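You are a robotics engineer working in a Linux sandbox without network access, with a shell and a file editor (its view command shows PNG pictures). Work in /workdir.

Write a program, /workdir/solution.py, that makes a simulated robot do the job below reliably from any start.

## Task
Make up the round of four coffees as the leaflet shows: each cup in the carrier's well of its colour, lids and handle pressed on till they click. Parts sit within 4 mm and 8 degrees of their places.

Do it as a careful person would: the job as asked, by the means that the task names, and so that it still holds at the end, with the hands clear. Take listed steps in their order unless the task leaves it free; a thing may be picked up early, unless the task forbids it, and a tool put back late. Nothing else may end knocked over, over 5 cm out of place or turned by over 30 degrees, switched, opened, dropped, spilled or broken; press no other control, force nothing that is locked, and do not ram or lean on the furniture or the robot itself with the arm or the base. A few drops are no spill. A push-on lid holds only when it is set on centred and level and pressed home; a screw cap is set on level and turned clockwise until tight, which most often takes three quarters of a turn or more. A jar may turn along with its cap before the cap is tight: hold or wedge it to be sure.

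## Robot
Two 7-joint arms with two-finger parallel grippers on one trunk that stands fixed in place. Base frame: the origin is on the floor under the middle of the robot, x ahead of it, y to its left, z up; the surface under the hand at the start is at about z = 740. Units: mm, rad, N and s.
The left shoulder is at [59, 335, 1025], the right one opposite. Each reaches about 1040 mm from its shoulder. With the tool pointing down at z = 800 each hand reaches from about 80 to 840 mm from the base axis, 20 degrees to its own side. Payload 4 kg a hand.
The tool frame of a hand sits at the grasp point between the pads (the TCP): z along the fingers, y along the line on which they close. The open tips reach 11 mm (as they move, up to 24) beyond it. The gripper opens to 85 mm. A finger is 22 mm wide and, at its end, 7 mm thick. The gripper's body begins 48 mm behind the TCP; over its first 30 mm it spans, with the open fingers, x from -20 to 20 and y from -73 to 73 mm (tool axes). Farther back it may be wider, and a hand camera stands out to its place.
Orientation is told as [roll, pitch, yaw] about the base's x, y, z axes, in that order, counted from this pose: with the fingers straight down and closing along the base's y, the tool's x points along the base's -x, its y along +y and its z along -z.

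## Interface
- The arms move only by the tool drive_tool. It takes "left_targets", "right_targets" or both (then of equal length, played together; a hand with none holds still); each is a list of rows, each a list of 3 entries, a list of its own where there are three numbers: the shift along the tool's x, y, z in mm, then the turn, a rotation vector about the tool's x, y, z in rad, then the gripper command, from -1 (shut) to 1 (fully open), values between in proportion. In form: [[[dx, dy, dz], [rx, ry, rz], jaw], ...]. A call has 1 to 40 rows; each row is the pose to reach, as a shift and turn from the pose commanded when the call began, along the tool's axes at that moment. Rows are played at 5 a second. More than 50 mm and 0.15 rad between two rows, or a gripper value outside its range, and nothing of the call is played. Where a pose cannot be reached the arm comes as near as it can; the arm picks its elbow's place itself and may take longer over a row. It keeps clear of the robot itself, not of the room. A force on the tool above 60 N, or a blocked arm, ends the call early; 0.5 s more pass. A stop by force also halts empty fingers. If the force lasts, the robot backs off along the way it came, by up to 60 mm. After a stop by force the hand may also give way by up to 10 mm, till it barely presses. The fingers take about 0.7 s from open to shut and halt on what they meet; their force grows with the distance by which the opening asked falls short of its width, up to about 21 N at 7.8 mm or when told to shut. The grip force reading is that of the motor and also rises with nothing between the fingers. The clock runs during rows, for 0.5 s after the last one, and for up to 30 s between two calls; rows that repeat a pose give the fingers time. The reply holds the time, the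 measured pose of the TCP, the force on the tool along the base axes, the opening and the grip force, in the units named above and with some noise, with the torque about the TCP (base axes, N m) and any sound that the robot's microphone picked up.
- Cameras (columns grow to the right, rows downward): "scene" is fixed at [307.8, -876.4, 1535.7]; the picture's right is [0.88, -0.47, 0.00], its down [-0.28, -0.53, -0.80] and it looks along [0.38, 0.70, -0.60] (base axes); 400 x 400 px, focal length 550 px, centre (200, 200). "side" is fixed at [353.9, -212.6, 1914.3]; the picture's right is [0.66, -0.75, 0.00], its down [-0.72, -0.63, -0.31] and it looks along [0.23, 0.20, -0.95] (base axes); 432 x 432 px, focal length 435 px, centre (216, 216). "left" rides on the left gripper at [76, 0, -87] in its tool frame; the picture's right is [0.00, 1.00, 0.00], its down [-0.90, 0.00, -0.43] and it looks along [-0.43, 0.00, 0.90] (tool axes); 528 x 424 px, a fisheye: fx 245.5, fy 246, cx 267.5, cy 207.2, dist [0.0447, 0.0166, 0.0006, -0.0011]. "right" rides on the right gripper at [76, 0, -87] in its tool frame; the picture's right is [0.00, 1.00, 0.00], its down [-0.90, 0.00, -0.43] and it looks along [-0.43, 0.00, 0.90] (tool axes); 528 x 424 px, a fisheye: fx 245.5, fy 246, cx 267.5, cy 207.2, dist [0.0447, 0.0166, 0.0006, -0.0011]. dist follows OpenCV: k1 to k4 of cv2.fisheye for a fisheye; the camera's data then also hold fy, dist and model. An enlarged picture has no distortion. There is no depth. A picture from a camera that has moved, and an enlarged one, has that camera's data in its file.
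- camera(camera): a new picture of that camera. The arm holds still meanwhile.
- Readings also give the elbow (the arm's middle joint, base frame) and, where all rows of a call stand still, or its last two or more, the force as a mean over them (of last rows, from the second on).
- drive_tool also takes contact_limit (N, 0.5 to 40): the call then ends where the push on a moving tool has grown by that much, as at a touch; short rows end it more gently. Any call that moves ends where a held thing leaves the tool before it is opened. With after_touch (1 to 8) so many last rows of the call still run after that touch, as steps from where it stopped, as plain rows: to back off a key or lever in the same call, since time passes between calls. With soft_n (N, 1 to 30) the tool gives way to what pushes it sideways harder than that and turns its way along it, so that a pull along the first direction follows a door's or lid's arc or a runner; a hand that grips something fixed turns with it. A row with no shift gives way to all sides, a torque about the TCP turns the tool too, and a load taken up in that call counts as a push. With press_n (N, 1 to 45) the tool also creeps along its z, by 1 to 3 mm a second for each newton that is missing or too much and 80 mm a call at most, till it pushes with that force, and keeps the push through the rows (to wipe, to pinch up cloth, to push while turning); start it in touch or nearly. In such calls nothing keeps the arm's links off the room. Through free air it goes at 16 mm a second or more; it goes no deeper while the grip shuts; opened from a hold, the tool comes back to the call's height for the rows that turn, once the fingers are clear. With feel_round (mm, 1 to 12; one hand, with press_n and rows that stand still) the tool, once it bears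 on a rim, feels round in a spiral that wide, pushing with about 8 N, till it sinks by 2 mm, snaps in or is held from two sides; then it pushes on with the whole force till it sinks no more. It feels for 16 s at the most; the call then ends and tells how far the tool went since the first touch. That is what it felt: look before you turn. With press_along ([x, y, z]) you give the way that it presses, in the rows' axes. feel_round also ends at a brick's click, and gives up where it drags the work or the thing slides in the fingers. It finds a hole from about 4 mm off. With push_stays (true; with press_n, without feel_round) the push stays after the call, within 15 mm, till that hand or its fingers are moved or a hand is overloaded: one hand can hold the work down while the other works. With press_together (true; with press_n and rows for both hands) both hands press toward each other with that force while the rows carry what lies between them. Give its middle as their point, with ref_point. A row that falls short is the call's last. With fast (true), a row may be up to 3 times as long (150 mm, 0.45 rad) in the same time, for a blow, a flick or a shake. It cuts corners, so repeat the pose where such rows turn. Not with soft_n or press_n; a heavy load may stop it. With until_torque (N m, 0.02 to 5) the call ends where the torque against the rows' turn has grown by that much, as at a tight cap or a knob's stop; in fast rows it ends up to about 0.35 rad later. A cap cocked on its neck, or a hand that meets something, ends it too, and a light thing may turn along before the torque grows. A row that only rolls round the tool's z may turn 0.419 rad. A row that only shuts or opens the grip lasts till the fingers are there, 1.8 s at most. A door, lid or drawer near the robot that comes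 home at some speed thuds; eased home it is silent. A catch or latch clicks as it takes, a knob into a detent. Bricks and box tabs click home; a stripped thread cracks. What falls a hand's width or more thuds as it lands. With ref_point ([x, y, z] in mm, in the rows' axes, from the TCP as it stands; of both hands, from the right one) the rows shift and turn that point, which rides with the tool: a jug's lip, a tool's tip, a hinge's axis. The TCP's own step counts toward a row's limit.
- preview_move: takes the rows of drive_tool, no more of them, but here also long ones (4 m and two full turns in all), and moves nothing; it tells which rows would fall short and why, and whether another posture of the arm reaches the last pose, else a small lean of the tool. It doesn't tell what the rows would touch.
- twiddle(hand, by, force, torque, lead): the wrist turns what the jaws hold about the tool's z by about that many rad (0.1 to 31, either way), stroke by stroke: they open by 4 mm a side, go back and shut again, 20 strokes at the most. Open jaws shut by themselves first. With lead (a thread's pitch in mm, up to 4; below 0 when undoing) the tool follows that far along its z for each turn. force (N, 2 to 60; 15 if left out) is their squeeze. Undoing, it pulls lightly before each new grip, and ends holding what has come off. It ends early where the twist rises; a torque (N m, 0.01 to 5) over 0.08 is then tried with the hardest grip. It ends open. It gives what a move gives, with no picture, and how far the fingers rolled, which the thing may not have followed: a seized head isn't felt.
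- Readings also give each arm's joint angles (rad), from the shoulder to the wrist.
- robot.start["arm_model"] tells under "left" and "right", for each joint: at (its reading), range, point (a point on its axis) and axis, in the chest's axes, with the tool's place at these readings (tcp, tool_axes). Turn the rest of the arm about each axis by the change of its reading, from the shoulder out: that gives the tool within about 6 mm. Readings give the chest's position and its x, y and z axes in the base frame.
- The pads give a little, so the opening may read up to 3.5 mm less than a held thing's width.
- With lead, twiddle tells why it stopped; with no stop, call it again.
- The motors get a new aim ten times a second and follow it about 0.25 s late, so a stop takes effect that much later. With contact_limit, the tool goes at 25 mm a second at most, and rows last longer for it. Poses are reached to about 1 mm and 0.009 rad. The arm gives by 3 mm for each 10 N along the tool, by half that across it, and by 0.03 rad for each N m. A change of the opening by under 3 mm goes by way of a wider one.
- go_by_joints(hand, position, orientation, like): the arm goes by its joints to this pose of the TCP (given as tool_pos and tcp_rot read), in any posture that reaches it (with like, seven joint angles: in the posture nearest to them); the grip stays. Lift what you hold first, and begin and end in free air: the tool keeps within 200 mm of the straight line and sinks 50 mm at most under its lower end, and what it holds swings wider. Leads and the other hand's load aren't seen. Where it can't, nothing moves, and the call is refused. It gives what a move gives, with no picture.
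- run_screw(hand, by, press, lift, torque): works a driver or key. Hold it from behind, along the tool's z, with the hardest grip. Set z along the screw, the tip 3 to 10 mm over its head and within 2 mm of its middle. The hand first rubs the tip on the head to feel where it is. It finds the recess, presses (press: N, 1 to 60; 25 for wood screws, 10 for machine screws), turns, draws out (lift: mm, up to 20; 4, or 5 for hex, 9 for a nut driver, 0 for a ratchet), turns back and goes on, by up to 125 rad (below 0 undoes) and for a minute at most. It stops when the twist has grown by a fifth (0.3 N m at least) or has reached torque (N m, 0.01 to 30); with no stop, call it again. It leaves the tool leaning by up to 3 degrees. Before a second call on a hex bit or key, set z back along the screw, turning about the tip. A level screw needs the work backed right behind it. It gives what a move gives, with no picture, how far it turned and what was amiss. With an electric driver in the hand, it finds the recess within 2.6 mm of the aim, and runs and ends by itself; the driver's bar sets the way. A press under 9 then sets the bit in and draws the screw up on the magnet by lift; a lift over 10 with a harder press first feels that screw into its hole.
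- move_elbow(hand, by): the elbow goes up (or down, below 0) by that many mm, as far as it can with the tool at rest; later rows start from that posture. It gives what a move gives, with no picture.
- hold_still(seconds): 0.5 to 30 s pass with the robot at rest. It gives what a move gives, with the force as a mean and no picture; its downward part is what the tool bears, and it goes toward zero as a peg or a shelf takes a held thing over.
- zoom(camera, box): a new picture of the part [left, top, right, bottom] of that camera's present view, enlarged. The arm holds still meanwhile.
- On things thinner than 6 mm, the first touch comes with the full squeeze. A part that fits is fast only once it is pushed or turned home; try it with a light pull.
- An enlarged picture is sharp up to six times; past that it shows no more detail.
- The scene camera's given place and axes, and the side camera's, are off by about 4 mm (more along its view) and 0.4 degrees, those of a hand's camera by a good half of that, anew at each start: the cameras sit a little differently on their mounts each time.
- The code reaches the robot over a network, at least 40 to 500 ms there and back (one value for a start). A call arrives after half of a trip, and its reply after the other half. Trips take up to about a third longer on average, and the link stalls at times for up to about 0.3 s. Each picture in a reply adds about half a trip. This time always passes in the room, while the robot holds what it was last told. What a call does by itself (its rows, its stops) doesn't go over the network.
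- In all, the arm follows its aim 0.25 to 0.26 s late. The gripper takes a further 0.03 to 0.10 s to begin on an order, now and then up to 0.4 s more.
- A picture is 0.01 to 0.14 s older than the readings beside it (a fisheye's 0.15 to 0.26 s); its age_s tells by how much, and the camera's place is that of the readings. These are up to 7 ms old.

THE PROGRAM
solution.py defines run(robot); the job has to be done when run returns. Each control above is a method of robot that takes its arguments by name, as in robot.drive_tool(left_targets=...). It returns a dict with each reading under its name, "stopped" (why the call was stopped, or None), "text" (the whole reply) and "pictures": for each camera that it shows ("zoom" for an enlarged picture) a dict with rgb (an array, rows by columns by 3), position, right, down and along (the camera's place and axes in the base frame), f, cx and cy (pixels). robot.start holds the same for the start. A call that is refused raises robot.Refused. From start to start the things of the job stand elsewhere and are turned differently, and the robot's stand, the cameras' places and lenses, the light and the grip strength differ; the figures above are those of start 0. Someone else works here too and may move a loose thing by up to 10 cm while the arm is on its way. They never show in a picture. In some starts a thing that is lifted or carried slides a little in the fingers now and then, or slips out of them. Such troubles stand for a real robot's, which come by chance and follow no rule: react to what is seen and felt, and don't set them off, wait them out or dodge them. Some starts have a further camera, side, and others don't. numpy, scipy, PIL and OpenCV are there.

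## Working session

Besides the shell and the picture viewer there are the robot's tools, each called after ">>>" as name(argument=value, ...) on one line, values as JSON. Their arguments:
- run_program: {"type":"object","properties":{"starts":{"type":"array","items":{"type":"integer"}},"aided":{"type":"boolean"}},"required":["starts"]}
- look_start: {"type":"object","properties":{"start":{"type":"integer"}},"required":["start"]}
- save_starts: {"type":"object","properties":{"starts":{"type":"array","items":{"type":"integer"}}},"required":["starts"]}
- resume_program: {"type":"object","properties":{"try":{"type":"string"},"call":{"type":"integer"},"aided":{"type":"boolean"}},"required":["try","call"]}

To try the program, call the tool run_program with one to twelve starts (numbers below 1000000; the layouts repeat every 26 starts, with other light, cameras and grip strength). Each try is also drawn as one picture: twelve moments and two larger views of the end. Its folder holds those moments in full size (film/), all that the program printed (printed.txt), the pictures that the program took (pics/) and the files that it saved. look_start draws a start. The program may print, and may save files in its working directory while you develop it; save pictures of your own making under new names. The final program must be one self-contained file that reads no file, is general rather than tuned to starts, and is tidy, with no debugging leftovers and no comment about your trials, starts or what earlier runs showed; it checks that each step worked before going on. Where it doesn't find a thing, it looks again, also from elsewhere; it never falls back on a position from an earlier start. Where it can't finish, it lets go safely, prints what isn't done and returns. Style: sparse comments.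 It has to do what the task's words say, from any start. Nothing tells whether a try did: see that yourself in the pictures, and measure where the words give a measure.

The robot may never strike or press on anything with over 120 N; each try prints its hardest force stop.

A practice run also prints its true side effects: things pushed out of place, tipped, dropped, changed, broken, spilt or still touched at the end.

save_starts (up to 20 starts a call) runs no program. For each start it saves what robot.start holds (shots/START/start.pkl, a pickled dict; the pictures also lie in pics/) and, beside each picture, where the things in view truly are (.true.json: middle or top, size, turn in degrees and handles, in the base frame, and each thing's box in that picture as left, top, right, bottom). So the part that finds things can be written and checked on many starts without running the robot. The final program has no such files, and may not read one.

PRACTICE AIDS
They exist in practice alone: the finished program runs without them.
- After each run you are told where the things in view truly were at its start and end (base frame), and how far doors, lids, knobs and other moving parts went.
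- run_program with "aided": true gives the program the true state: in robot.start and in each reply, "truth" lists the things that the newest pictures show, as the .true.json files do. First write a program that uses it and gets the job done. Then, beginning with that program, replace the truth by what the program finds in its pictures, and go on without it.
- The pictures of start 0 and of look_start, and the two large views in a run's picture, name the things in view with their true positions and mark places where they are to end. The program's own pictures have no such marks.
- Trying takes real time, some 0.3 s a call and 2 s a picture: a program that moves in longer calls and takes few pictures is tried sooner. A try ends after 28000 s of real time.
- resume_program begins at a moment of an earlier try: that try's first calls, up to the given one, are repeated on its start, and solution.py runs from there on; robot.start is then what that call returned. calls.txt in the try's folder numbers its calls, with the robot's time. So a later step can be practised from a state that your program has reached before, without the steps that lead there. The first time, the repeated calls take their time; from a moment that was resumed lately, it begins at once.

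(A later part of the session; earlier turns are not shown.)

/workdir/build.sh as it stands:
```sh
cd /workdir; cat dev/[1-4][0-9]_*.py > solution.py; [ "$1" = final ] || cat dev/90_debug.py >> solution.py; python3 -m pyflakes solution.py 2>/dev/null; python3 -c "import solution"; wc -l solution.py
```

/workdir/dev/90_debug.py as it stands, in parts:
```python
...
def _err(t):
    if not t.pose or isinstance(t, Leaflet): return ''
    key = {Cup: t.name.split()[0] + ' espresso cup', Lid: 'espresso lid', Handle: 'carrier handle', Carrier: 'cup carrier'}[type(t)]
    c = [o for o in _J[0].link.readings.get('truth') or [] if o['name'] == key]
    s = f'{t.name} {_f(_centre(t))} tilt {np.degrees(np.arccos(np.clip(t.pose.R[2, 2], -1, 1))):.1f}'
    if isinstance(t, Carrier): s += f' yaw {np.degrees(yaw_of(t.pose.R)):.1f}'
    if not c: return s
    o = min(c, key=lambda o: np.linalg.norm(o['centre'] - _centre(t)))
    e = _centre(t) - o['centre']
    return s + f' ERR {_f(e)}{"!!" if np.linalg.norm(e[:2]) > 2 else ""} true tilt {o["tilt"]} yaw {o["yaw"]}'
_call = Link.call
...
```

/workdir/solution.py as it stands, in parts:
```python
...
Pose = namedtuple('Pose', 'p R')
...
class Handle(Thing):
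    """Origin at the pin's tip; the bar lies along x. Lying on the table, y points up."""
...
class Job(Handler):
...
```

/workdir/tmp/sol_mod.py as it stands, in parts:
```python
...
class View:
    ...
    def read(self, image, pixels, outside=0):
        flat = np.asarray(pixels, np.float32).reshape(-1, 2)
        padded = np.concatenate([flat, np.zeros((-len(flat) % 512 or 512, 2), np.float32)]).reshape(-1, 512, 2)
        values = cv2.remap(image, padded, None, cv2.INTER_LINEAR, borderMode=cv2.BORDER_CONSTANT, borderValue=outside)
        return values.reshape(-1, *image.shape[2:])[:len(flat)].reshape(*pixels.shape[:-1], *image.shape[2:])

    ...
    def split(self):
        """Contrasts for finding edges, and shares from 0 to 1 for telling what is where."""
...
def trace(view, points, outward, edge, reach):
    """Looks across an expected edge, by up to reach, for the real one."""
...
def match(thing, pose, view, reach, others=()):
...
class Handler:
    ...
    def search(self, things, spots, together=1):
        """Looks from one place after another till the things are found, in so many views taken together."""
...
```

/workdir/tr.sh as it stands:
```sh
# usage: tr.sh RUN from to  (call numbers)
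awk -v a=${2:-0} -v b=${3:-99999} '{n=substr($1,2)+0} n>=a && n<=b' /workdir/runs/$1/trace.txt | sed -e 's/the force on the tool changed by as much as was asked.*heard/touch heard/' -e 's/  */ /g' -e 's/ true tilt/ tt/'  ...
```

View /workdir/tmp/a.png

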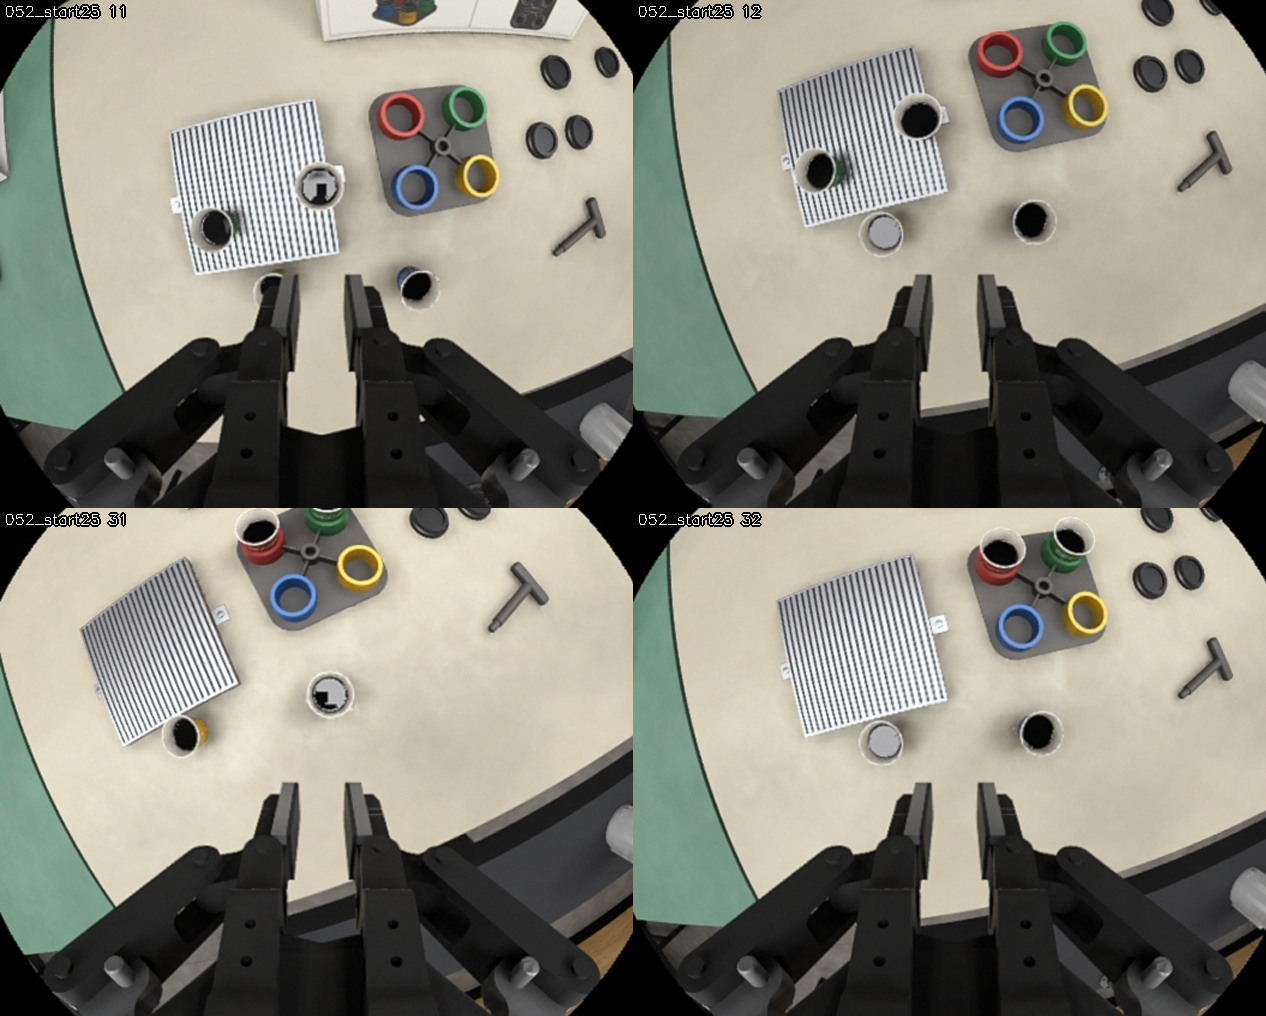

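```bash
cd /workdir && sh build.sh && cat >> solution.py <<'EOF'

_sh = Job.stand_handle; _once = []
def _stand(self):
    if not _once:
        _once.append(1); c = self.scene.carrier.pose
        self.scene.handle.pose = Pose(c.p + c.R @ [-84, 60, 8], c.R @ Handle.LYING); self.scene.handle.sure = True
    return _sh(self)
Job.stand_handle = _stand
EOF
```

```text
1694 solution.py
```

>>> run_program(starts=[24,25], aided=true)

```text
start 24: the program ran to its end; ended at 548 s after 412 calls; force stops 0; side effects: none; picture: runs/053_start24/film.png
truly, at the start (base frame, mm): cup carrier middle [630.0, -19.0, 757.0], turned 78.0 degrees; red espresso cup middle [446.0, -68.0, 767.0], turned 171.0 degrees; green espresso cup middle [617.0, 217.0, 785.0], turned -120.0 degrees; blue espresso cup middle [705.0, 218.0, 785.0], turned -177.0 degrees; yellow espresso cup middle [459.0, 38.0, 767.0], turned -141.0 degrees; espresso lid middle [718.0, -219.0, 748.0], turned 120.0 degrees; espresso lid middle [674.0, -459.0, 748.0], turned 160.0 degrees; espresso lid middle [438.0, -195.0, 748.0], turned -104.0 degrees; espresso lid middle [690.0, -315.0, 748.0], turned -6.0 degrees; carrier handle middle [553.0, -262.0, 748.0], turned -13.0 degrees
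truly, at the end (base frame, mm): cup carrier middle [629.0, -18.0, 757.0], turned 79.0 degrees; red espresso cup middle [574.0, -56.0, 775.0], turned 162.0 degrees; green espresso cup middle [592.0, 35.0, 776.0], turned -141.0 degrees; blue espresso cup middle [664.0, -73.0, 775.0], turned 161.0 degrees; yellow espresso cup middle [683.0, 16.0, 776.0], turned -130.0 degrees; espresso lid middle [664.0, -73.0, 803.0], turned 132.0 degrees; espresso lid middle [574.0, -56.0, 803.0], turned -157.0 degrees; espresso lid middle [683.0, 15.0, 805.0], turned -83.0 degrees; espresso lid middle [592.0, 34.0, 805.0], turned 28.0 degrees; carrier handle middle [629.0, -19.0, 812.0], turned 79.0 degrees
Trying again: the lid has moved.
Trying again: no grip brings the handle to its place.
The round is made up.

start 25: the program ran to its end; ended at 586 s after 395 calls; force stops 0; side effects: none; picture: runs/053_start25/film.png
truly, at the start (base frame, mm): cup carrier middle [683.0, 79.0, 755.0], turned -87.0 degrees; red espresso cup middle [651.0, 240.0, 785.0], turned -13.0 degrees; green espresso cup middle [626.0, 370.0, 785.0], turned -166.0 degrees; blue espresso cup middle [510.0, 138.0, 767.0], turned -162.0 degrees; yellow espresso cup middle [535.0, 316.0, 767.0], turned -163.0 degrees; espresso lid middle [685.0, -102.0, 748.0], turned 104.0 degrees; espresso lid middle [697.0, -188.0, 748.0], turned -77.0 degrees; espresso lid middle [795.0, -157.0, 748.0], turned 83.0 degrees; espresso lid middle [825.0, -299.0, 748.0], turned -54.0 degrees; carrier handle middle [531.0, -171.0, 748.0], turned 24.0 degrees
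truly, at the end (base frame, mm): cup carrier middle [683.0, 79.0, 755.0], turned -87.0 degrees; red espresso cup middle [726.0, 128.0, 774.0], turned -22.0 degrees; green espresso cup middle [732.0, 36.0, 774.0], turned 160.0 degrees; blue espresso cup middle [634.0, 122.0, 774.0], turned -159.0 degrees; yellow espresso cup middle [641.0, 30.0, 774.0], turned 169.0 degrees; espresso lid middle [726.0, 128.0, 803.0], turned 126.0 degrees; espresso lid middle [732.0, 36.0, 803.0], turned -77.0 degrees; espresso lid middle [634.0, 122.0, 803.0], turned 106.0 degrees; espresso lid middle [641.0, 30.0, 803.0], turned -31.0 degrees; carrier handle middle [683.0, 79.0, 811.0], turned 93.0 degrees; ring burr middle [575.0, -775.0, 751.0], turned -90.0 degrees
Trying again: no grip brings the handle to its place.
The round is made up.
```

```bash
cd /workdir && sh build.sh
```

```text
1694 solution.py
```

>>> run_program(starts=[46,47,50,51,72,73,74,75,76,77,102,103], aided=true)

```text
start 46: the program ran to its end; ended at 570 s after 385 calls; force stops 0; side effects: none; picture: runs/054_start46/film.png
truly, at the start (base frame, mm): cup carrier middle [661.0, -25.0, 755.0], turned -174.0 degrees; red espresso cup middle [497.0, 81.0, 767.0], turned -75.0 degrees; green espresso cup middle [490.0, 3.0, 767.0], turned -176.0 degrees; blue espresso cup middle [493.0, 164.0, 767.0], turned 162.0 degrees; yellow espresso cup middle [655.0, 238.0, 785.0], turned 51.0 degrees; espresso lid middle [459.0, -158.0, 748.0], turned -128.0 degrees; espresso lid middle [626.0, -407.0, 748.0], turned -93.0 degrees; espresso lid middle [801.0, -24.0, 748.0], turned -83.0 degrees; espresso lid middle [732.0, -270.0, 748.0], turned 170.0 degrees; carrier handle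 middle [612.0, -239.0, 748.0], turned -7.0 degrees
truly, at the end (base frame, mm): cup carrier middle [661.0, -25.0, 755.0], turned -174.0 degrees; red espresso cup middle [712.0, -67.0, 774.0], turned -95.0 degrees; green espresso cup middle [621.0, -75.0, 774.0], turned 173.0 degrees; blue espresso cup middle [703.0, 27.0, 774.0], turned 139.0 degrees; yellow espresso cup middle [610.0, 15.0, 774.0], turned 37.0 degrees; espresso lid middle [703.0, 27.0, 803.0], turned -105.0 degrees; espresso lid middle [610.0, 15.0, 803.0], turned -48.0 degrees; espresso lid middle [712.0, -67.0, 803.0], turned -83.0 degrees; espresso lid middle [621.0, -75.0, 803.0], turned -168.0 degrees; carrier handle middle [661.0, -25.0, 811.0], turned 6.0 degrees
The round is made up.

start 47: the program ran to its end; ended at 550 s after 384 calls; force stops 0; side effects: none; picture: runs/054_start47/film.png
truly, at the start (base frame, mm): cup carrier middle [651.0, -43.0, 755.0], turned 144.0 degrees; red espresso cup middle [588.0, 222.0, 785.0], turned -81.0 degrees; green espresso cup middle [460.0, 230.0, 767.0], turned 127.0 degrees; blue espresso cup middle [471.0, 132.0, 767.0], turned 80.0 degrees; yellow espresso cup middle [546.0, 357.0, 767.0], turned 133.0 degrees; espresso lid middle [461.0, -118.0, 748.0], turned 40.0 degrees; espresso lid middle [547.0, -385.0, 748.0], turned -145.0 degrees; espresso lid middle [798.0, -340.0, 748.0], turned 7.0 degrees; espresso lid middle [643.0, -332.0, 748.0], turned -119.0 degrees; carrier handle middle [536.0, -255.0, 748.0], turned -1.0 degrees
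truly, at the end (base frame, mm): cup carrier middle [652.0, -43.0, 755.0], turned 144.0 degrees; red espresso cup middle [662.0, -107.0, 774.0], turned -120.0 degrees; green espresso cup middle [587.0, -51.0, 774.0], turned 103.0 degrees; blue espresso cup middle [717.0, -33.0, 774.0], turned 58.0 degrees; yellow espresso cup middle [642.0, 21.0, 774.0], turned 102.0 degrees; espresso lid middle [717.0, -33.0, 803.0], turned 39.0 degrees; espresso lid middle [642.0, 21.0, 803.0], turned -111.0 degrees; espresso lid middle [662.0, -107.0, 803.0], turned 23.0 degrees; espresso lid middle [587.0, -51.0, 803.0], turned -96.0 degrees; carrier handle middle [652.0, -43.0, 811.0], turned -37.0 degrees
The round is made up.

start 50: the program ran to its end; ended at 687 s after 469 calls; force stops 0; side effects: round lid0 is still touched; picture: runs/054_start50/film.png
truly, at the start (base frame, mm): cup carrier middle [630.0, -19.0, 757.0], turned 78.0 degrees; red espresso cup middle [446.0, -68.0, 767.0], turned 171.0 degrees; green espresso cup middle [617.0, 217.0, 785.0], turned -120.0 degrees; blue espresso cup middle [705.0, 218.0, 785.0], turned -177.0 degrees; yellow espresso cup middle [459.0, 38.0, 767.0], turned -141.0 degrees; espresso lid middle [718.0, -219.0, 748.0], turned 120.0 degrees; espresso lid middle [674.0, -459.0, 748.0], turned 160.0 degrees; espresso lid middle [438.0, -195.0, 748.0], turned -104.0 degrees; espresso lid middle [690.0, -315.0, 748.0], turned -6.0 degrees; carrier handle middle [553.0, -262.0, 748.0], turned -13.0 degrees
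truly, at the end (base frame, mm): cup carrier middle [620.0, -19.0, 757.0], turned 77.0 degrees; red espresso cup middle [715.0, -219.0, 768.0], turned -161.0 degrees; green espresso cup middle [585.0, 37.0, 776.0], turned -142.0 degrees; blue espresso cup middle [654.0, -75.0, 775.0], turned 159.0 degrees; yellow espresso cup middle [674.0, 15.0, 776.0], turned -131.0 degrees; espresso lid middle [716.0, -220.0, 796.0], turned -180.0 degrees; espresso lid middle [585.0, 36.0, 805.0], turned -157.0 degrees; espresso lid middle [438.0, -195.0, 748.0], turned -104.0 degrees; espresso lid middle [654.0, -75.0, 803.0], turned 16.0 degrees; carrier handle middle [553.0, -262.0, 748.0], turned -13.0 degrees; leaflet middle [908.0, -101.0, 873.0], turned -88.0 degrees
Trying again: the lid could not be put back.
Trying again: the lid could not be put back.
Trying again: the right hand met something on its way down.
Trying again: the lid could not be put back.
Trying again: the lid could not be put back.
Trying again: the right hand met something on its way down.
Trying again: the lid could not be put back.
Trying again: the lid could not be put back.
Giving up: the right hand met something on its way down.
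Trying again: the lid could not be put back.
Trying again: the lid could not be put back.
Trying again: the lid could not be put back.
Trying again: the lid could not be put back.
Trying again: the lid could not be put back.
Trying again: the lid could not be put back.
Trying again: the lid could not be put back.
Trying again: the lid could not be put back.
Not done: the red cup has no lid pressed on; the yellow cup has no lid pressed on; the handle is not pressed home.

start 51: the program ran to its end; ended at 548 s after 396 calls; force stops 0; side effects: none; picture: runs/054_start51/film.png
truly, at the start (base frame, mm): cup carrier middle [683.0, 79.0, 755.0], turned -87.0 degrees; red espresso cup middle [651.0, 240.0, 785.0], turned -13.0 degrees; green espresso cup middle [625.0, 370.0, 785.0], turned -166.0 degrees; blue espresso cup middle [510.0, 138.0, 767.0], turned -162.0 degrees; yellow espresso cup middle [535.0, 316.0, 767.0], turned -163.0 degrees; espresso lid middle [685.0, -102.0, 748.0], turned 104.0 degrees; espresso lid middle [697.0, -188.0, 748.0], turned -77.0 degrees; espresso lid middle [795.0, -157.0, 748.0], turned 83.0 degrees; espresso lid middle [825.0, -298.0, 748.0], turned -54.0 degrees; carrier handle middle [531.0, -170.0, 748.0], turned 24.0 degrees
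truly, at the end (base frame, mm): cup carrier middle [681.0, 79.0, 755.0], turned -87.0 degrees; red espresso cup middle [724.0, 128.0, 774.0], turned -28.0 degrees; green espresso cup middle [731.0, 36.0, 774.0], turned 161.0 degrees; blue espresso cup middle [634.0, 121.0, 774.0], turned -161.0 degrees; yellow espresso cup middle [638.0, 31.0, 774.0], turned 172.0 degrees; espresso lid middle [724.0, 128.0, 803.0], turned 126.0 degrees; espresso lid middle [731.0, 36.0, 803.0], turned -100.0 degrees; espresso lid middle [638.0, 31.0, 803.0], turned 104.0 degrees; espresso lid middle [634.0, 121.0, 803.0], turned -17.0 degrees; carrier handle middle [681.0, 79.0, 811.0], turned 93.0 degrees; ring burr middle [575.0, -775.0, 751.0], turned -90.0 degrees
Trying again: no grip brings the handle to its place.
The round is made up.

start 72: the program ran to its end; ended at 686 s after 395 calls; force stops 0; side effects: none; picture: runs/054_start72/film.png
truly, at the start (base frame, mm): cup carrier middle [661.0, -25.0, 755.0], turned -174.0 degrees; red espresso cup middle [497.0, 81.0, 767.0], turned -75.0 degrees; green espresso cup middle [490.0, 3.0, 767.0], turned -176.0 degrees; blue espresso cup middle [493.0, 164.0, 767.0], turned 162.0 degrees; yellow espresso cup middle [655.0, 238.0, 785.0], turned 51.0 degrees; espresso lid middle [459.0, -158.0, 748.0], turned -128.0 degrees; espresso lid middle [626.0, -407.0, 748.0], turned -93.0 degrees; espresso lid middle [801.0, -24.0, 748.0], turned -83.0 degrees; espresso lid middle [732.0, -270.0, 748.0], turned 170.0 degrees; carrier handle middle [612.0, -239.0, 748.0], turned -7.0 degrees
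truly, at the end (base frame, mm): cup carrier middle [662.0, -25.0, 755.0], turned -174.0 degrees; red espresso cup middle [713.0, -66.0, 774.0], turned -97.0 degrees; green espresso cup middle [621.0, -74.0, 774.0], turned 170.0 degrees; blue espresso cup middle [701.0, 26.0, 774.0], turned 138.0 degrees; yellow espresso cup middle [612.0, 16.0, 774.0], turned 28.0 degrees; espresso lid middle [701.0, 26.0, 803.0], turned -95.0 degrees; espresso lid middle [612.0, 16.0, 803.0], turned -48.0 degrees; espresso lid middle [713.0, -66.0, 803.0], turned -83.0 degrees; espresso lid middle [621.0, -74.0, 803.0], turned -167.0 degrees; carrier handle middle [662.0, -25.0, 811.0], turned 6.0 degrees
The round is made up.

start 73: the program ran to its end; ended at 566 s after 382 calls; force stops 0; side effects: none; picture: runs/054_start73/film.png
truly, at the start (base frame, mm): cup carrier middle [651.0, -43.0, 755.0], turned 144.0 degrees; red espresso cup middle [588.0, 221.0, 785.0], turned -81.0 degrees; green espresso cup middle [460.0, 230.0, 767.0], turned 127.0 degrees; blue espresso cup middle [471.0, 132.0, 767.0], turned 80.0 degrees; yellow espresso cup middle [546.0, 357.0, 767.0], turned 133.0 degrees; espresso lid middle [461.0, -118.0, 748.0], turned 40.0 degrees; espresso lid middle [547.0, -385.0, 748.0], turned -145.0 degrees; espresso lid middle [798.0, -340.0, 748.0], turned 7.0 degrees; espresso lid middle [643.0, -332.0, 748.0], turned -119.0 degrees; carrier handle middle [536.0, -255.0, 748.0], turned -1.0 degrees
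truly, at the end (base frame, mm): cup carrier middle [652.0, -43.0, 755.0], turned 144.0 degrees; red espresso cup middle [662.0, -107.0, 774.0], turned -106.0 degrees; green espresso cup middle [587.0, -54.0, 774.0], turned 104.0 degrees; blue espresso cup middle [717.0, -32.0, 774.0], turned 57.0 degrees; yellow espresso cup middle [643.0, 22.0, 774.0], turned 100.0 degrees; espresso lid middle [717.0, -32.0, 803.0], turned 75.0 degrees; espresso lid middle [587.0, -54.0, 803.0], turned -111.0 degrees; espresso lid middle [662.0, -107.0, 803.0], turned 27.0 degrees; espresso lid middle [643.0, 22.0, 803.0], turned -89.0 degrees; carrier handle middle [652.0, -43.0, 811.0], turned -37.0 degrees
The round is made up.

start 74: the program ran to its end; ended at 513 s after 370 calls; force stops 0; side effects: none; picture: runs/054_start74/film.png
truly, at the start (base frame, mm): cup carrier middle [499.0, -57.0, 755.0], turned -79.0 degrees; red espresso cup middle [757.0, 202.0, 767.0], turned 147.0 degrees; green espresso cup middle [649.0, 33.0, 767.0], turned -3.0 degrees; blue espresso cup middle [592.0, 170.0, 785.0], turned -33.0 degrees; yellow espresso cup middle [571.0, 266.0, 785.0], turned 59.0 degrees; espresso lid middle [670.0, -124.0, 748.0], turned 106.0 degrees; espresso lid middle [443.0, -257.0, 748.0], turned -13.0 degrees; espresso lid middle [735.0, -220.0, 748.0], turned 106.0 degrees; espresso lid middle [672.0, -361.0, 748.0], turned 56.0 degrees; carrier handle middle [543.0, -312.0, 748.0], turned -6.0 degrees; leaflet middle [896.0, -157.0, 873.0], turned -88.0 degrees
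truly, at the end (base frame, mm): cup carrier middle [499.0, -57.0, 755.0], turned -79.0 degrees; red espresso cup middle [534.0, -3.0, 774.0], turned 124.0 degrees; green espresso cup middle [554.0, -94.0, 774.0], turned -13.0 degrees; blue espresso cup middle [444.0, -21.0, 774.0], turned -56.0 degrees; yellow espresso cup middle [463.0, -111.0, 774.0], turned 27.0 degrees; espresso lid middle [444.0, -21.0, 803.0], turned 124.0 degrees; espresso lid middle [554.0, -94.0, 803.0], turned -2.0 degrees; espresso lid middle [534.0, -3.0, 803.0], turned 129.0 degrees; espresso lid middle [463.0, -111.0, 803.0], turned 91.0 degrees; carrier handle middle [499.0, -57.0, 811.0], turned 101.0 degrees
The round is made up.

start 75: the program ran to its end; ended at 650 s after 399 calls; force stops 0; side effects: none; picture: runs/054_start75/film.png
truly, at the start (base frame, mm): cup carrier middle [585.0, -26.0, 755.0], turned -72.0 degrees; red espresso cup middle [658.0, 237.0, 785.0], turned 157.0 degrees; green espresso cup middle [602.0, 351.0, 767.0], turned 41.0 degrees; blue espresso cup middle [799.0, 267.0, 767.0], turned 138.0 degrees; yellow espresso cup middle [510.0, 183.0, 767.0], turned 33.0 degrees; espresso lid middle [762.0, -21.0, 748.0], turned 167.0 degrees; espresso lid middle [770.0, -374.0, 748.0], turned -112.0 degrees; espresso lid middle [635.0, -420.0, 748.0], turned 175.0 degrees; espresso lid middle [770.0, -282.0, 748.0], turned 123.0 degrees; carrier handle middle [569.0, -289.0, 748.0], turned -28.0 degrees
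truly, at the end (base frame, mm): cup carrier middle [585.0, -26.0, 755.0], turned -72.0 degrees; red espresso cup middle [613.0, 32.0, 774.0], turned 134.0 degrees; green espresso cup middle [643.0, -56.0, 774.0], turned 7.0 degrees; blue espresso cup middle [525.0, 4.0, 774.0], turned 115.0 degrees; yellow espresso cup middle [555.0, -83.0, 774.0], turned 13.0 degrees; espresso lid middle [613.0, 32.0, 803.0], turned 179.0 degrees; espresso lid middle [525.0, 4.0, 803.0], turned -67.0 degrees; espresso lid middle [555.0, -83.0, 803.0], turned -151.0 degrees; espresso lid middle [643.0, -56.0, 803.0], turned 145.0 degrees; carrier handle middle [585.0, -26.0, 811.0], turned 109.0 degrees
Trying again: the lid has moved.
The round is made up.

start 76: the program ran to its end; ended at 584 s after 426 calls; force stops 0; side effects: none; picture: runs/054_start76/film.png
truly, at the start (base frame, mm): cup carrier middle [630.0, -19.0, 757.0], turned 78.0 degrees; red espresso cup middle [446.0, -68.0, 767.0], turned 171.0 degrees; green espresso cup middle [617.0, 217.0, 785.0], turned -120.0 degrees; blue espresso cup middle [705.0, 218.0, 785.0], turned -177.0 degrees; yellow espresso cup middle [459.0, 38.0, 767.0], turned -141.0 degrees; espresso lid middle [718.0, -219.0, 748.0], turned 120.0 degrees; espresso lid middle [674.0, -459.0, 748.0], turned 160.0 degrees; espresso lid middle [438.0, -195.0, 748.0], turned -104.0 degrees; espresso lid middle [690.0, -315.0, 748.0], turned -6.0 degrees; carrier handle middle [553.0, -262.0, 748.0], turned -13.0 degrees
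truly, at the end (base frame, mm): cup carrier middle [630.0, -18.0, 757.0], turned 78.0 degrees; red espresso cup middle [574.0, -54.0, 775.0], turned 163.0 degrees; green espresso cup middle [593.0, 36.0, 777.0], turned -136.0 degrees; blue espresso cup middle [664.0, -73.0, 775.0], turned 161.0 degrees; yellow espresso cup middle [684.0, 17.0, 777.0], turned -126.0 degrees; espresso lid middle [574.0, -54.0, 803.0], turned 143.0 degrees; espresso lid middle [664.0, -73.0, 803.0], turned -158.0 degrees; espresso lid middle [684.0, 16.0, 805.0], turned -79.0 degrees; espresso lid middle [593.0, 35.0, 805.0], turned 28.0 degrees; carrier handle middle [630.0, -19.0, 812.0], turned 78.0 degrees
Trying again: the handle has moved.
Trying again: the handle has moved.
The round is made up.

start 77: the program ran to its end; ended at 553 s after 390 calls; force stops 0; side effects: none; picture: runs/054_start77/film.png
truly, at the start (base frame, mm): cup carrier middle [683.0, 79.0, 755.0], turned -87.0 degrees; red espresso cup middle [651.0, 240.0, 785.0], turned -13.0 degrees; green espresso cup middle [626.0, 370.0, 785.0], turned -166.0 degrees; blue espresso cup middle [510.0, 138.0, 767.0], turned -162.0 degrees; yellow espresso cup middle [535.0, 316.0, 767.0], turned -163.0 degrees; espresso lid middle [685.0, -102.0, 748.0], turned 104.0 degrees; espresso lid middle [697.0, -188.0, 748.0], turned -77.0 degrees; espresso lid middle [795.0, -157.0, 748.0], turned 83.0 degrees; espresso lid middle [825.0, -299.0, 748.0], turned -54.0 degrees; carrier handle middle [531.0, -171.0, 748.0], turned 24.0 degrees
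truly, at the end (base frame, mm): cup carrier middle [683.0, 79.0, 755.0], turned -87.0 degrees; red espresso cup middle [727.0, 126.0, 774.0], turned -24.0 degrees; green espresso cup middle [732.0, 35.0, 774.0], turned 157.0 degrees; blue espresso cup middle [636.0, 122.0, 774.0], turned -160.0 degrees; yellow espresso cup middle [640.0, 31.0, 774.0], turned 175.0 degrees; espresso lid middle [727.0, 126.0, 803.0], turned 126.0 degrees; espresso lid middle [732.0, 35.0, 803.0], turned -100.0 degrees; espresso lid middle [640.0, 31.0, 803.0], turned 105.0 degrees; espresso lid middle [636.0, 122.0, 803.0], turned -18.0 degrees; carrier handle middle [683.0, 79.0, 811.0], turned 94.0 degrees; ring burr middle [575.0, -775.0, 751.0], turned -90.0 degrees
The round is made up.

start 102: the program ran to its end; ended at 578 s after 408 calls; force stops 0; side effects: none; picture: runs/054_start102/film.png
truly, at the start (base frame, mm): cup carrier middle [630.0, -19.0, 757.0], turned 78.0 degrees; red espresso cup middle [446.0, -68.0, 767.0], turned 171.0 degrees; green espresso cup middle [617.0, 217.0, 785.0], turned -120.0 degrees; blue espresso cup middle [705.0, 218.0, 785.0], turned -177.0 degrees; yellow espresso cup middle [459.0, 38.0, 767.0], turned -141.0 degrees; espresso lid middle [718.0, -219.0, 748.0], turned 120.0 degrees; espresso lid middle [674.0, -459.0, 748.0], turned 160.0 degrees; espresso lid middle [438.0, -195.0, 748.0], turned -104.0 degrees; espresso lid middle [690.0, -315.0, 748.0], turned -6.0 degrees; carrier handle middle [553.0, -262.0, 748.0], turned -13.0 degrees
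truly, at the end (base frame, mm): cup carrier middle [628.0, -18.0, 757.0], turned 78.0 degrees; red espresso cup middle [574.0, -53.0, 775.0], turned 171.0 degrees; green espresso cup middle [593.0, 35.0, 777.0], turned -142.0 degrees; blue espresso cup middle [664.0, -71.0, 775.0], turned 160.0 degrees; yellow espresso cup middle [682.0, 17.0, 777.0], turned -127.0 degrees; espresso lid middle [574.0, -53.0, 803.0], turned 143.0 degrees; espresso lid middle [593.0, 35.0, 805.0], turned -158.0 degrees; espresso lid middle [682.0, 17.0, 805.0], turned -81.0 degrees; espresso lid middle [664.0, -72.0, 803.0], turned 16.0 degrees; carrier handle middle [628.0, -19.0, 812.0], turned 79.0 degrees
Trying again: the lid is not where it was.
The round is made up.

start 103: the program ran to its end; ended at 582 s after 397 calls; force stops 0; side effects: none; picture: runs/054_start103/film.png
truly, at the start (base frame, mm): cup carrier middle [683.0, 79.0, 755.0], turned -87.0 degrees; red espresso cup middle [651.0, 240.0, 785.0], turned -13.0 degrees; green espresso cup middle [625.0, 370.0, 785.0], turned -166.0 degrees; blue espresso cup middle [510.0, 138.0, 767.0], turned -162.0 degrees; yellow espresso cup middle [535.0, 316.0, 767.0], turned -163.0 degrees; espresso lid middle [685.0, -102.0, 748.0], turned 104.0 degrees; espresso lid middle [697.0, -188.0, 748.0], turned -77.0 degrees; espresso lid middle [795.0, -157.0, 748.0], turned 83.0 degrees; espresso lid middle [825.0, -298.0, 748.0], turned -54.0 degrees; carrier handle middle [531.0, -170.0, 748.0], turned 24.0 degrees
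truly, at the end (base frame, mm): cup carrier middle [683.0, 79.0, 755.0], turned -87.0 degrees; red espresso cup middle [726.0, 127.0, 774.0], turned -21.0 degrees; green espresso cup middle [733.0, 36.0, 774.0], turned 160.0 degrees; blue espresso cup middle [636.0, 122.0, 774.0], turned -162.0 degrees; yellow espresso cup middle [639.0, 30.0, 774.0], turned 174.0 degrees; espresso lid middle [726.0, 127.0, 803.0], turned 130.0 degrees; espresso lid middle [733.0, 36.0, 803.0], turned -100.0 degrees; espresso lid middle [639.0, 30.0, 803.0], turned 105.0 degrees; espresso lid middle [636.0, 122.0, 803.0], turned -21.0 degrees; carrier handle middle [683.0, 79.0, 811.0], turned 93.0 degrees; ring burr middle [575.0, -775.0, 751.0], turned -90.0 degrees
Trying again: the green cup is not where it was.
The round is made up.
```

```bash
cd /workdir && grep -n "put_back\|pressed\|SETBACK" runs/054_start50/trace.txt | head -12 | cut -c1-140; n=$(grep -n "pressed False" runs/054_start50/trace.txt | head -1 | cut -d: -f1); sed -n "$((n-32)),$((n+14))p" runs/054_start50/trace.txt | sed -e 's/the force on the tool changed by as much as was asked.*heard/touch heard/' -e 's/  */ /g' -e 's/ true tilt/ tt/' | cut -c1-170
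```

```text
202:[222 306s]   pressed True (595.2 35.1 817.3) F (0.9 0.3 1.7)
230:[257 350s]   pressed True (665.3 -71.7 816.2) F (1.2 2.4 1.2)
266:[297 403s]   pressed False (573.3 -52.4 809.9) F (-1.3 -3.7 19.0)
267:[297 403s] == put_back right cpu 48
271:[301 412s]   SETBACK the lid could not be put back
290:[322 440s]   pressed False (573.0 -51.9 798.4) F (-4.7 -5.7 26.2)
291:[322 440s] == put_back right cpu 50
294:[326 450s]   SETBACK the lid could not be put back
307:[336 464s]   SETBACK the right hand met something on its way down
308:[338 467s] == put_back right cpu 51
311:[341 473s]   SETBACK the lid could not be put back
331:[364 503s]   pressed False (571.8 -51.2 791.4) F (-5.5 -3.7 27.3)
[263 359s] pic 47 right
[263 359s] measure 0.999999999989899 sup 1.00/99 lid (718.4 -218.8 747.8) tilt 0.0 ERR (0.4 0.2 -0.2) tt 0 yaw 120.0
[263 359s] measure 0.7199999999904 sup 0.72/75 lid (439.1 -195.5 747.8) tilt 0.0 ERR (1.1 -0.5 -0.2) tt 0 yaw -104.0
[263 359s] measure 0 sup 0.54/170 handle (553.6 -260.4 748.0) tilt 90.0 ERR (0.6 1.6 0.0) tt 90 yaw -13.0
[263 359s] measure 0 sup 0.54/170 handle (553.6 -260.4 748.0) tilt 90.0 ERR (0.6 1.6 0.0) tt 90 yaw -13.0
[263 359s] measure 0 sup 0.54/170 handle (551.7 -267.9 748.0) tilt 90.0 ERR (-1.3 -5.9 0.0)!! tt 90 yaw -13.0
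[263 359s] measure 0 sup 0.52/119 handle (563.4 -237.5 748.0) tilt 90.0 ERR (10.4 24.5 0.0)!! tt 90 yaw -13.0
[263 359s] measure 0 sup 0.50/113 handle (513.9 -215.8 748.0) tilt 90.0 ERR (-39.1 46.2 0.0)!! tt 90 yaw -13.0
[263 359s] measure 0 sup 0.31/56 handle (527.4 -188.7 748.0) tilt 90.0 ERR (-25.6 73.3 0.0)!! tt 90 yaw -13.0
[263 359s] find handle False 
[267 367s] pic 48 right
[267 367s] measure 0.9999999999893616 sup 0.95/94 lid (718.5 -220.3 747.8) tilt 0.0 ERR (0.5 -1.3 -0.2) tt 0 yaw 120.0
[271 371s] jaw 0 -> 57.7 grip 32.7 (718.7 -219.9 761.2) F (-0.3 0.7 2.7)
[274 376s] pic 49 right
[274 376s] hold sup 0.79/0 (0.2 0.0 13.4) open 57.7 lid (719.1 -219.9 843.5) tilt 0.1 ERR (1.1 -1.9 -0.5)!! tt 0 yaw 120.0
[276 379s] at right (535 -16 856) yaw (135) tilt (0) j (0.4 0.8 -0.4 1.3 0.3 1.1 -1.6)
[278 381s] pic 50 right
[278 381s] hold sup 1.00/71 (0.0 0.1 14.1) open 57.7 lid (535.5 -15.9 841.3) tilt 0.5 ERR (0.5 -0.9 -0.7) tt 0 yaw 142.0
[278 381s] measure 0.7473322155845997 sup 0.72/314 carrier (629.2 -18.2 755.5) tilt 0.0 yaw 78.0 ERR (-0.8 0.8 -1.5) tt 1 yaw 78.0
[278 381s] measure 0.8876404494282287 sup 0.88/89 lid (440.2 -193.4 747.8) tilt 0.0 ERR (2.2 1.6 -0.2)!! tt 0 yaw -104.0
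[278 381s] seated red cup (573.2 -54.1 773.5) tilt 0.0 ERR (-0.8 0.9 -1.5) tt 1 yaw 159.0 off well (-1.7 -0.6 0.0)
[278 381s] seated green cup (594.7 33.9 773.5) tilt 0.0 ERR (1.7 -2.1 -3.5)!! tt 1 yaw -140.0 off well (0.7 -2.2 0.0)
[278 381s] seated blue cup (663.1 -73.0 773.5) tilt 0.0 ERR (-0.9 1.0 -1.5) tt 1 yaw 160.0 off well (-1.4 -0.5 0.0)
[278 381s] seated yellow cup (683.7 16.7 773.5) tilt 0.0 ERR (0.7 -0.3 -2.5) tt 1 yaw -129.0 off well (0.2 -0.5 0.0)
[280 383s] at right (573 -54 857) yaw (135) tilt (0) j (0.3 0.8 -0.4 1.2 0.3 1.1 -1.5)
[284 387s] pic 51 right
[284 387s] hold sup 0.77/0 (0.0 0.1 14.1) open 57.7 lid (573.6 -54.0 816.9) tilt 0.5 ERR (0.6 -1.0 -1.1) tt 0 yaw 142.0
[284 387s] stayed True
[287 391s] drive_tool stopped: stopped in row 5 (right hand): touch heard: None (573.5 -54.1 820.7) F (-0.5 -0.4 1.1) open 57.7
[294 398s] drive_tool stopped: stopped in row 5 (right hand): touch heard: None (572.0 -52.7 819.8) F (0.0 -0.4 0.1) open 57.7
[294 398s] inserted (-1.2 1.3 3.4)
[295 400s] drive_tool stopped: stopped in row 7 (right hand): touch heard: None (572.6 -52.7 818.9) F (0.3 -1.3 2.4) open 57.7
[297 403s] pressed False (573.3 -52.4 809.9) F (-1.3 -3.7 19.0)
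[297 403s] == put_back right cpu 48
[298 406s] drive_tool stopped: None heard: snap (571.4 -52.8 856.3) F (1.3 0.3 0.3) open 57.2
[300 409s] at right (719 -220 857) yaw (113) tilt (0) j (0.1 1.0 -0.3 0.8 0.2 1.3 -1.4)
[301 412s] drive_tool stopped: stopped in row 13 (right hand): touch heard: None (718.0 -220.0 801.2) F (0.0 -0.4 -0.4) open 57.2
[301 412s] SETBACK the lid could not be put back
[303 415s] == cover cpu 48
[305 418s] at right (534 -15 857) yaw (135) tilt (0) j (0.4 0.8 -0.3 1.3 0.3 1.1 -1.6)
[307 420s] pic 52 right
[307 420s] hold sup 1.00/67 (-0.1 0.0 6.7) open 57.2 lid (533.9 -15.0 850.5) tilt 0.3 ERR (0.9 -1.0 -2.5) tt 3 yaw 140.0
[307 420s] measure 0.7622623944829533 sup 0.72/313 carrier (627.6 -17.8 755.5) tilt 0.0 yaw 77.1 ERR (-0.4 0.2 -1.5) tt 1 yaw 77.0
[307 420s] measure 0.8988764044842823 sup 0.90/89 lid (440.6 -193.1 747.8) tilt 0.0 ERR (2.6 1.9 -0.2)!! tt 0 yaw -104.0
[307 420s] seated red cup (571.0 -52.8 773.5) tilt 0.0 ERR (37.0 -37.8 -50.5)!! tt 3 yaw 159.0 off well (-1.7 -0.6 0.0)
[307 420s] seated green cup (593.9 34.8 773.5) tilt 0.0 ERR (1.9 -2.2 -3.5)!! tt 1 yaw -141.0 off well (0.7 -2.2 0.0)
[307 420s] seated blue cup (660.6 -73.2 773.5) tilt 0.0 ERR (-1.4 0.8 -1.5) tt 1 yaw 159.0 off well (-1.5 -0.5 0.0)
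```

```bash
cd /workdir && grep "handle" runs/054_start51/trace.txt | sed -e 's/  */ /g' -e 's/ true tilt/ tt/' | cut -c1-140 | head -30; echo; grep "handle" runs/054_start76/trace.txt | sed -e 's/  */ /g' -e 's/ true tilt/ tt/' | cut -c1-140 | head -50
```

```text
[18 29s] measure 0.8720930232507437 sup 0.87/172 handle (529.8 -166.7 748.0) tilt 90.0 ERR (-1.2 3.3 0.0)!! tt 90 yaw 24.0
[18 29s] find handle True (504.6 -111.7 748.0)
[97 143s] measure 0.6213524316885827 sup 0.62/157 handle (531.7 -169.8 748.0) tilt 90.0 ERR (0.7 0.2 -0.0) tt 90 yaw 24.0
[243 336s] measure 0.6787110033569684 sup 0.66/163 handle (531.1 -170.1 748.0) tilt 90.0 ERR (0.1 -0.1 -0.0) tt 90 yaw 24.0
[292 404s] measure 0 sup 0.61/170 handle (531.1 -170.1 748.0) tilt 90.0 ERR (0.1 -0.1 -0.0) tt 90 yaw 24.0
[292 404s] measure 0 sup 0.61/170 handle (531.1 -170.1 748.0) tilt 90.0 ERR (0.1 -0.1 -0.0) tt 90 yaw 24.0
[292 404s] measure 0 sup 0.61/170 handle (534.6 -170.3 748.0) tilt 90.0 ERR (3.6 -0.3 -0.0)!! tt 90 yaw 24.0
[292 404s] measure 0.796622615363224 sup 0.80/39 handle (684.6 0.4 748.0) tilt 90.0 ERR (153.6 170.4 -0.0)!! tt 90 yaw 24.0
[292 404s] find handle True (624.2 -3.2 748.0)
[321 442s] == stand_handle cpu 43
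[321 442s] SETBACK no grip brings the handle to its place
[338 462s] measure 0.8786127167579272 sup 0.87/173 handle (530.7 -171.0 748.0) tilt 90.0 ERR (-0.3 -1.0 -0.0) tt 90 yaw 24.0
[338 462s] find handle True (505.4 -116.0 748.0)
[339 465s] == stand_handle cpu 45
[345 472s] measure 0.8540996924942793 sup 0.70/149 handle (530.2 -169.7 748.0) tilt 90.0 ERR (-0.8 0.3 -0.0) tt 90 yaw 24.0
[349 480s] measure 0.9526119677026754 sup 0.86/117 handle (530.3 -170.0 748.0) tilt 90.0 ERR (-0.7 -0.0 -0.0) tt 90 yaw 24.0
[354 487s] hold sup 0.96/77 (-58.5 0.5 61.4) open 15.9 handle (528.1 -169.1 842.9) tilt 90.0 ERR (-0.9 1.9 -1.1)!! tt 90 yaw 25.0
[358 493s] hold sup 0.94/77 (-58.2 0.3 61.3) open 15.9 handle (563.5 3.3 881.8) tilt 43.4 ERR (-0.5 0.3 -2.2) tt 44 yaw 124.0
[364 502s] hold sup 0.82/65 (-60.0 -0.0 58.2) open 15.9 handle (682.1 79.3 836.7) tilt 2.3 ERR (0.1 0.3 -1.3) tt 2 yaw 63.0
[372 510s] hold sup 0.89/46 (-59.1 0.5 59.0) open 15.9 handle (682.1 78.5 813.0) tilt 0.7 ERR (0.1 -0.5 -1.0) tt 1 yaw 61.0
[374 514s] == lock_handle cpu 47

[18 28s] measure 0.8563535911554898 sup 0.86/181 handle (551.0 -263.0 748.0) tilt 90.0 ERR (-2.0 -1.0 0.0)!! tt 90 yaw -13.0
[18 28s] find handle True (564.9 -204.1 748.0)
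[145 214s] measure 0.7741935483821021 sup 0.77/155 handle (553.4 -261.7 748.0) tilt 90.0 ERR (0.4 0.3 0.0) tt 90 yaw -13.0
[319 438s] measure 0.846590909086099 sup 0.80/176 handle (551.9 -261.6 748.0) tilt 90.0 ERR (-1.1 0.4 0.0) tt 90 yaw -13.0
[351 478s] == stand_handle cpu 58
[358 488s] measure 0.8716216216157323 sup 0.80/148 handle (552.8 -262.0 748.0) tilt 90.0 ERR (-0.2 -0.0 0.0) tt 90 yaw -13.0
[362 496s] measure 0.8314194306315921 sup 0.56/114 handle (551.1 -268.3 748.0) tilt 90.0 ERR (-1.9 -6.3 0.0)!! tt 90 yaw -13.0
[362 496s] SETBACK the handle has moved
[364 499s] == stand_handle cpu 58
[368 502s] measure 0.8724832214706545 sup 0.81/149 handle (553.1 -262.2 748.0) tilt 90.0 ERR (0.1 -0.2 0.0) tt 90 yaw -13.0
[372 508s] measure 0.8109581827455478 sup 0.53/114 handle (551.4 -268.1 748.0) tilt 90.0 ERR (-1.6 -6.1 0.0)!! tt 90 yaw -13.0
[372 508s] SETBACK the handle has moved
[374 512s] == stand_handle cpu 59
[378 514s] measure 0.8150684931451023 sup 0.79/147 handle (553.0 -262.2 748.0) tilt 90.0 ERR (-0.0 -0.2 0.0) tt 90 yaw -13.0
[382 521s] measure 0.7835005193750804 sup 0.57/114 handle (551.7 -265.7 748.0) tilt 90.0 ERR (-1.3 -3.7 0.0)!! tt 90 yaw -13.0
[388 529s] hold sup 0.92/66 (-60.9 0.8 63.2) open 15.9 handle (552.3 -260.6 842.3) tilt 91.0 ERR (-0.7 1.4 -2.7) tt 90 yaw -13.0
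[393 537s] hold sup 0.91/75 (-60.5 0.5 63.7) open 15.9 handle (503.9 -87.6 881.8) tilt 44.0 ERR (0.9 0.4 -3.2) tt 43 yaw 116.0
[399 547s] hold sup 0.94/67 (-61.3 0.5 62.1) open 15.9 handle (628.0 -17.8 836.6) tilt 0.9 ERR (1.0 -1.8 -1.4)!! tt 1 yaw 32.0
[404 552s] hold sup 0.90/41 (-63.3 0.5 58.2) open 15.9 handle (628.3 -16.6 813.4) tilt 1.8 ERR (-0.7 0.4 -0.6) tt 2 yaw 32.0
[406 556s] == lock_handle cpu 61
```

```bash
cd /workdir && export PYTHONPATH=dev:tmp:$PYTHONPATH OMP_NUM_THREADS=1 OPENBLAS_NUM_THREADS=1 && cat > tmp/l1.py <<'EOF'
import re,glob,numpy as np
rows=[]
for p in sorted(glob.glob('/workdir/runs/0[45][0-9]_*/trace.txt')):
    if int(p.split('/')[-2][:3])<45: continue
    s=open(p).read()
    for blk in re.split(r'== ',s):
        if not blk.startswith('cover') or 'inserted' not in blk: continue
        pre,post=blk.split('inserted',1)
        ins=[float(x) for x in re.match(r' \((.*?)\)',post).group(1).split()]
        tail=pre.split('stayed')[-1]
        hold=re.findall(r'hold sup.*lid \((.*?)\) tilt (\S+) ERR \((.*?)\)',pre)
        seats=re.findall(r'seated .*? cup \((.*?)\) tilt \S+ ERR \((.*?)\)',pre)
        if not hold or not seats: continue
        lp,le=[np.array(x.split(),float) for x in (hold[-1][0],hold[-1][2])]
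        cp,ce=min(([np.array(x.split(),float) for x in c] for c in seats[-4:]),key=lambda c:np.linalg.norm((c[0]-lp)[:2]))
        off=(ce-le)
        m=re.search(r'pressed (\w+)',post)
        rows.append((p.split('/')[-2],tail.count('stopped in row'),ins[2],round(np.hypot(*off[:2]),1),round(off[2],1),m and m.group(1),post.split('pressed')[0].count('stopped in row')))
print(len(rows))
print('dz',np.quantile([r[2] for r in rows],[0,.05,.25,.5,.75,.95,1]),'off',np.quantile([r[3] for r in rows],[.25,.5,.75,.9,.98,1]))
print('dz+err',np.quantile([r[2]+r[4] for r in rows],[0,.05,.25,.5,.75,.95,1]))
for r in rows:
    if r[1]>1 or r[2]>2.4 or r[3]>2.2 or r[5]!='True' or r[6]>1: print(*r)
EOF
python3 tmp/l1.py; grep "pic " runs/054_start76/trace.txt | tail -12 | tr '\n' ' '
```

```text
175
dz [-0.3   0.67  1.1   1.4   1.6   2.63  3.4 ] off [ 0.5    0.8    1.1    1.5    3.764 56.6  ]
dz+err [-64.3    0.27   0.8    1.     1.3    1.8    5.5 ]
049_start55 1 3.0 1.3 2.5 True 0
049_start63 1 2.6 0.9 -0.7 True 1
050_start62 1 2.8 1.6 -0.7 True 1
050_start64 2 1.2 1.8 -0.5 True 1
050_start67 4 1.5 1.4 -0.7 True 1
052_start24 1 2.7 0.3 -1.4 True 1
052_start25 1 2.7 0.5 -1.4 True 1
053_start24 3 1.4 3.4 -0.5 True 1
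053_start24 1 3.3 1.4 -2.2 True 1
054_start102 1 3.0 1.2 -1.3 True 1
054_start102 1 2.5 1.3 -2.2 True 0
054_start50 1 3.1 1.4 -2.9 True 1
054_start50 2 3.4 2.4 -0.4 False 1
054_start50 1 -0.0 52.3 -48.9 False 2
054_start50 1 0.2 56.6 -54.6 False 2
054_start50 1 0.2 54.8 -64.5 False 3
054_start76 1 3.0 2.1 -2.2 True 1
054_start76 3 0.9 4.1 -0.7 True 1
[358 488s]   pic 57 right [362 496s]   pic 58 right [368 502s]   pic 59 right [372 508s]   pic 60 right [378 514s]   pic 61 right [382 521s]   pic 62 right [388 529s]   pic 63 right [393 537s]   pic 64 right [399 547s]   pic 65 right [404 552s]   pic 66 right [411 562s]   pic 67 right [415 567s]   pic 68 right 
```

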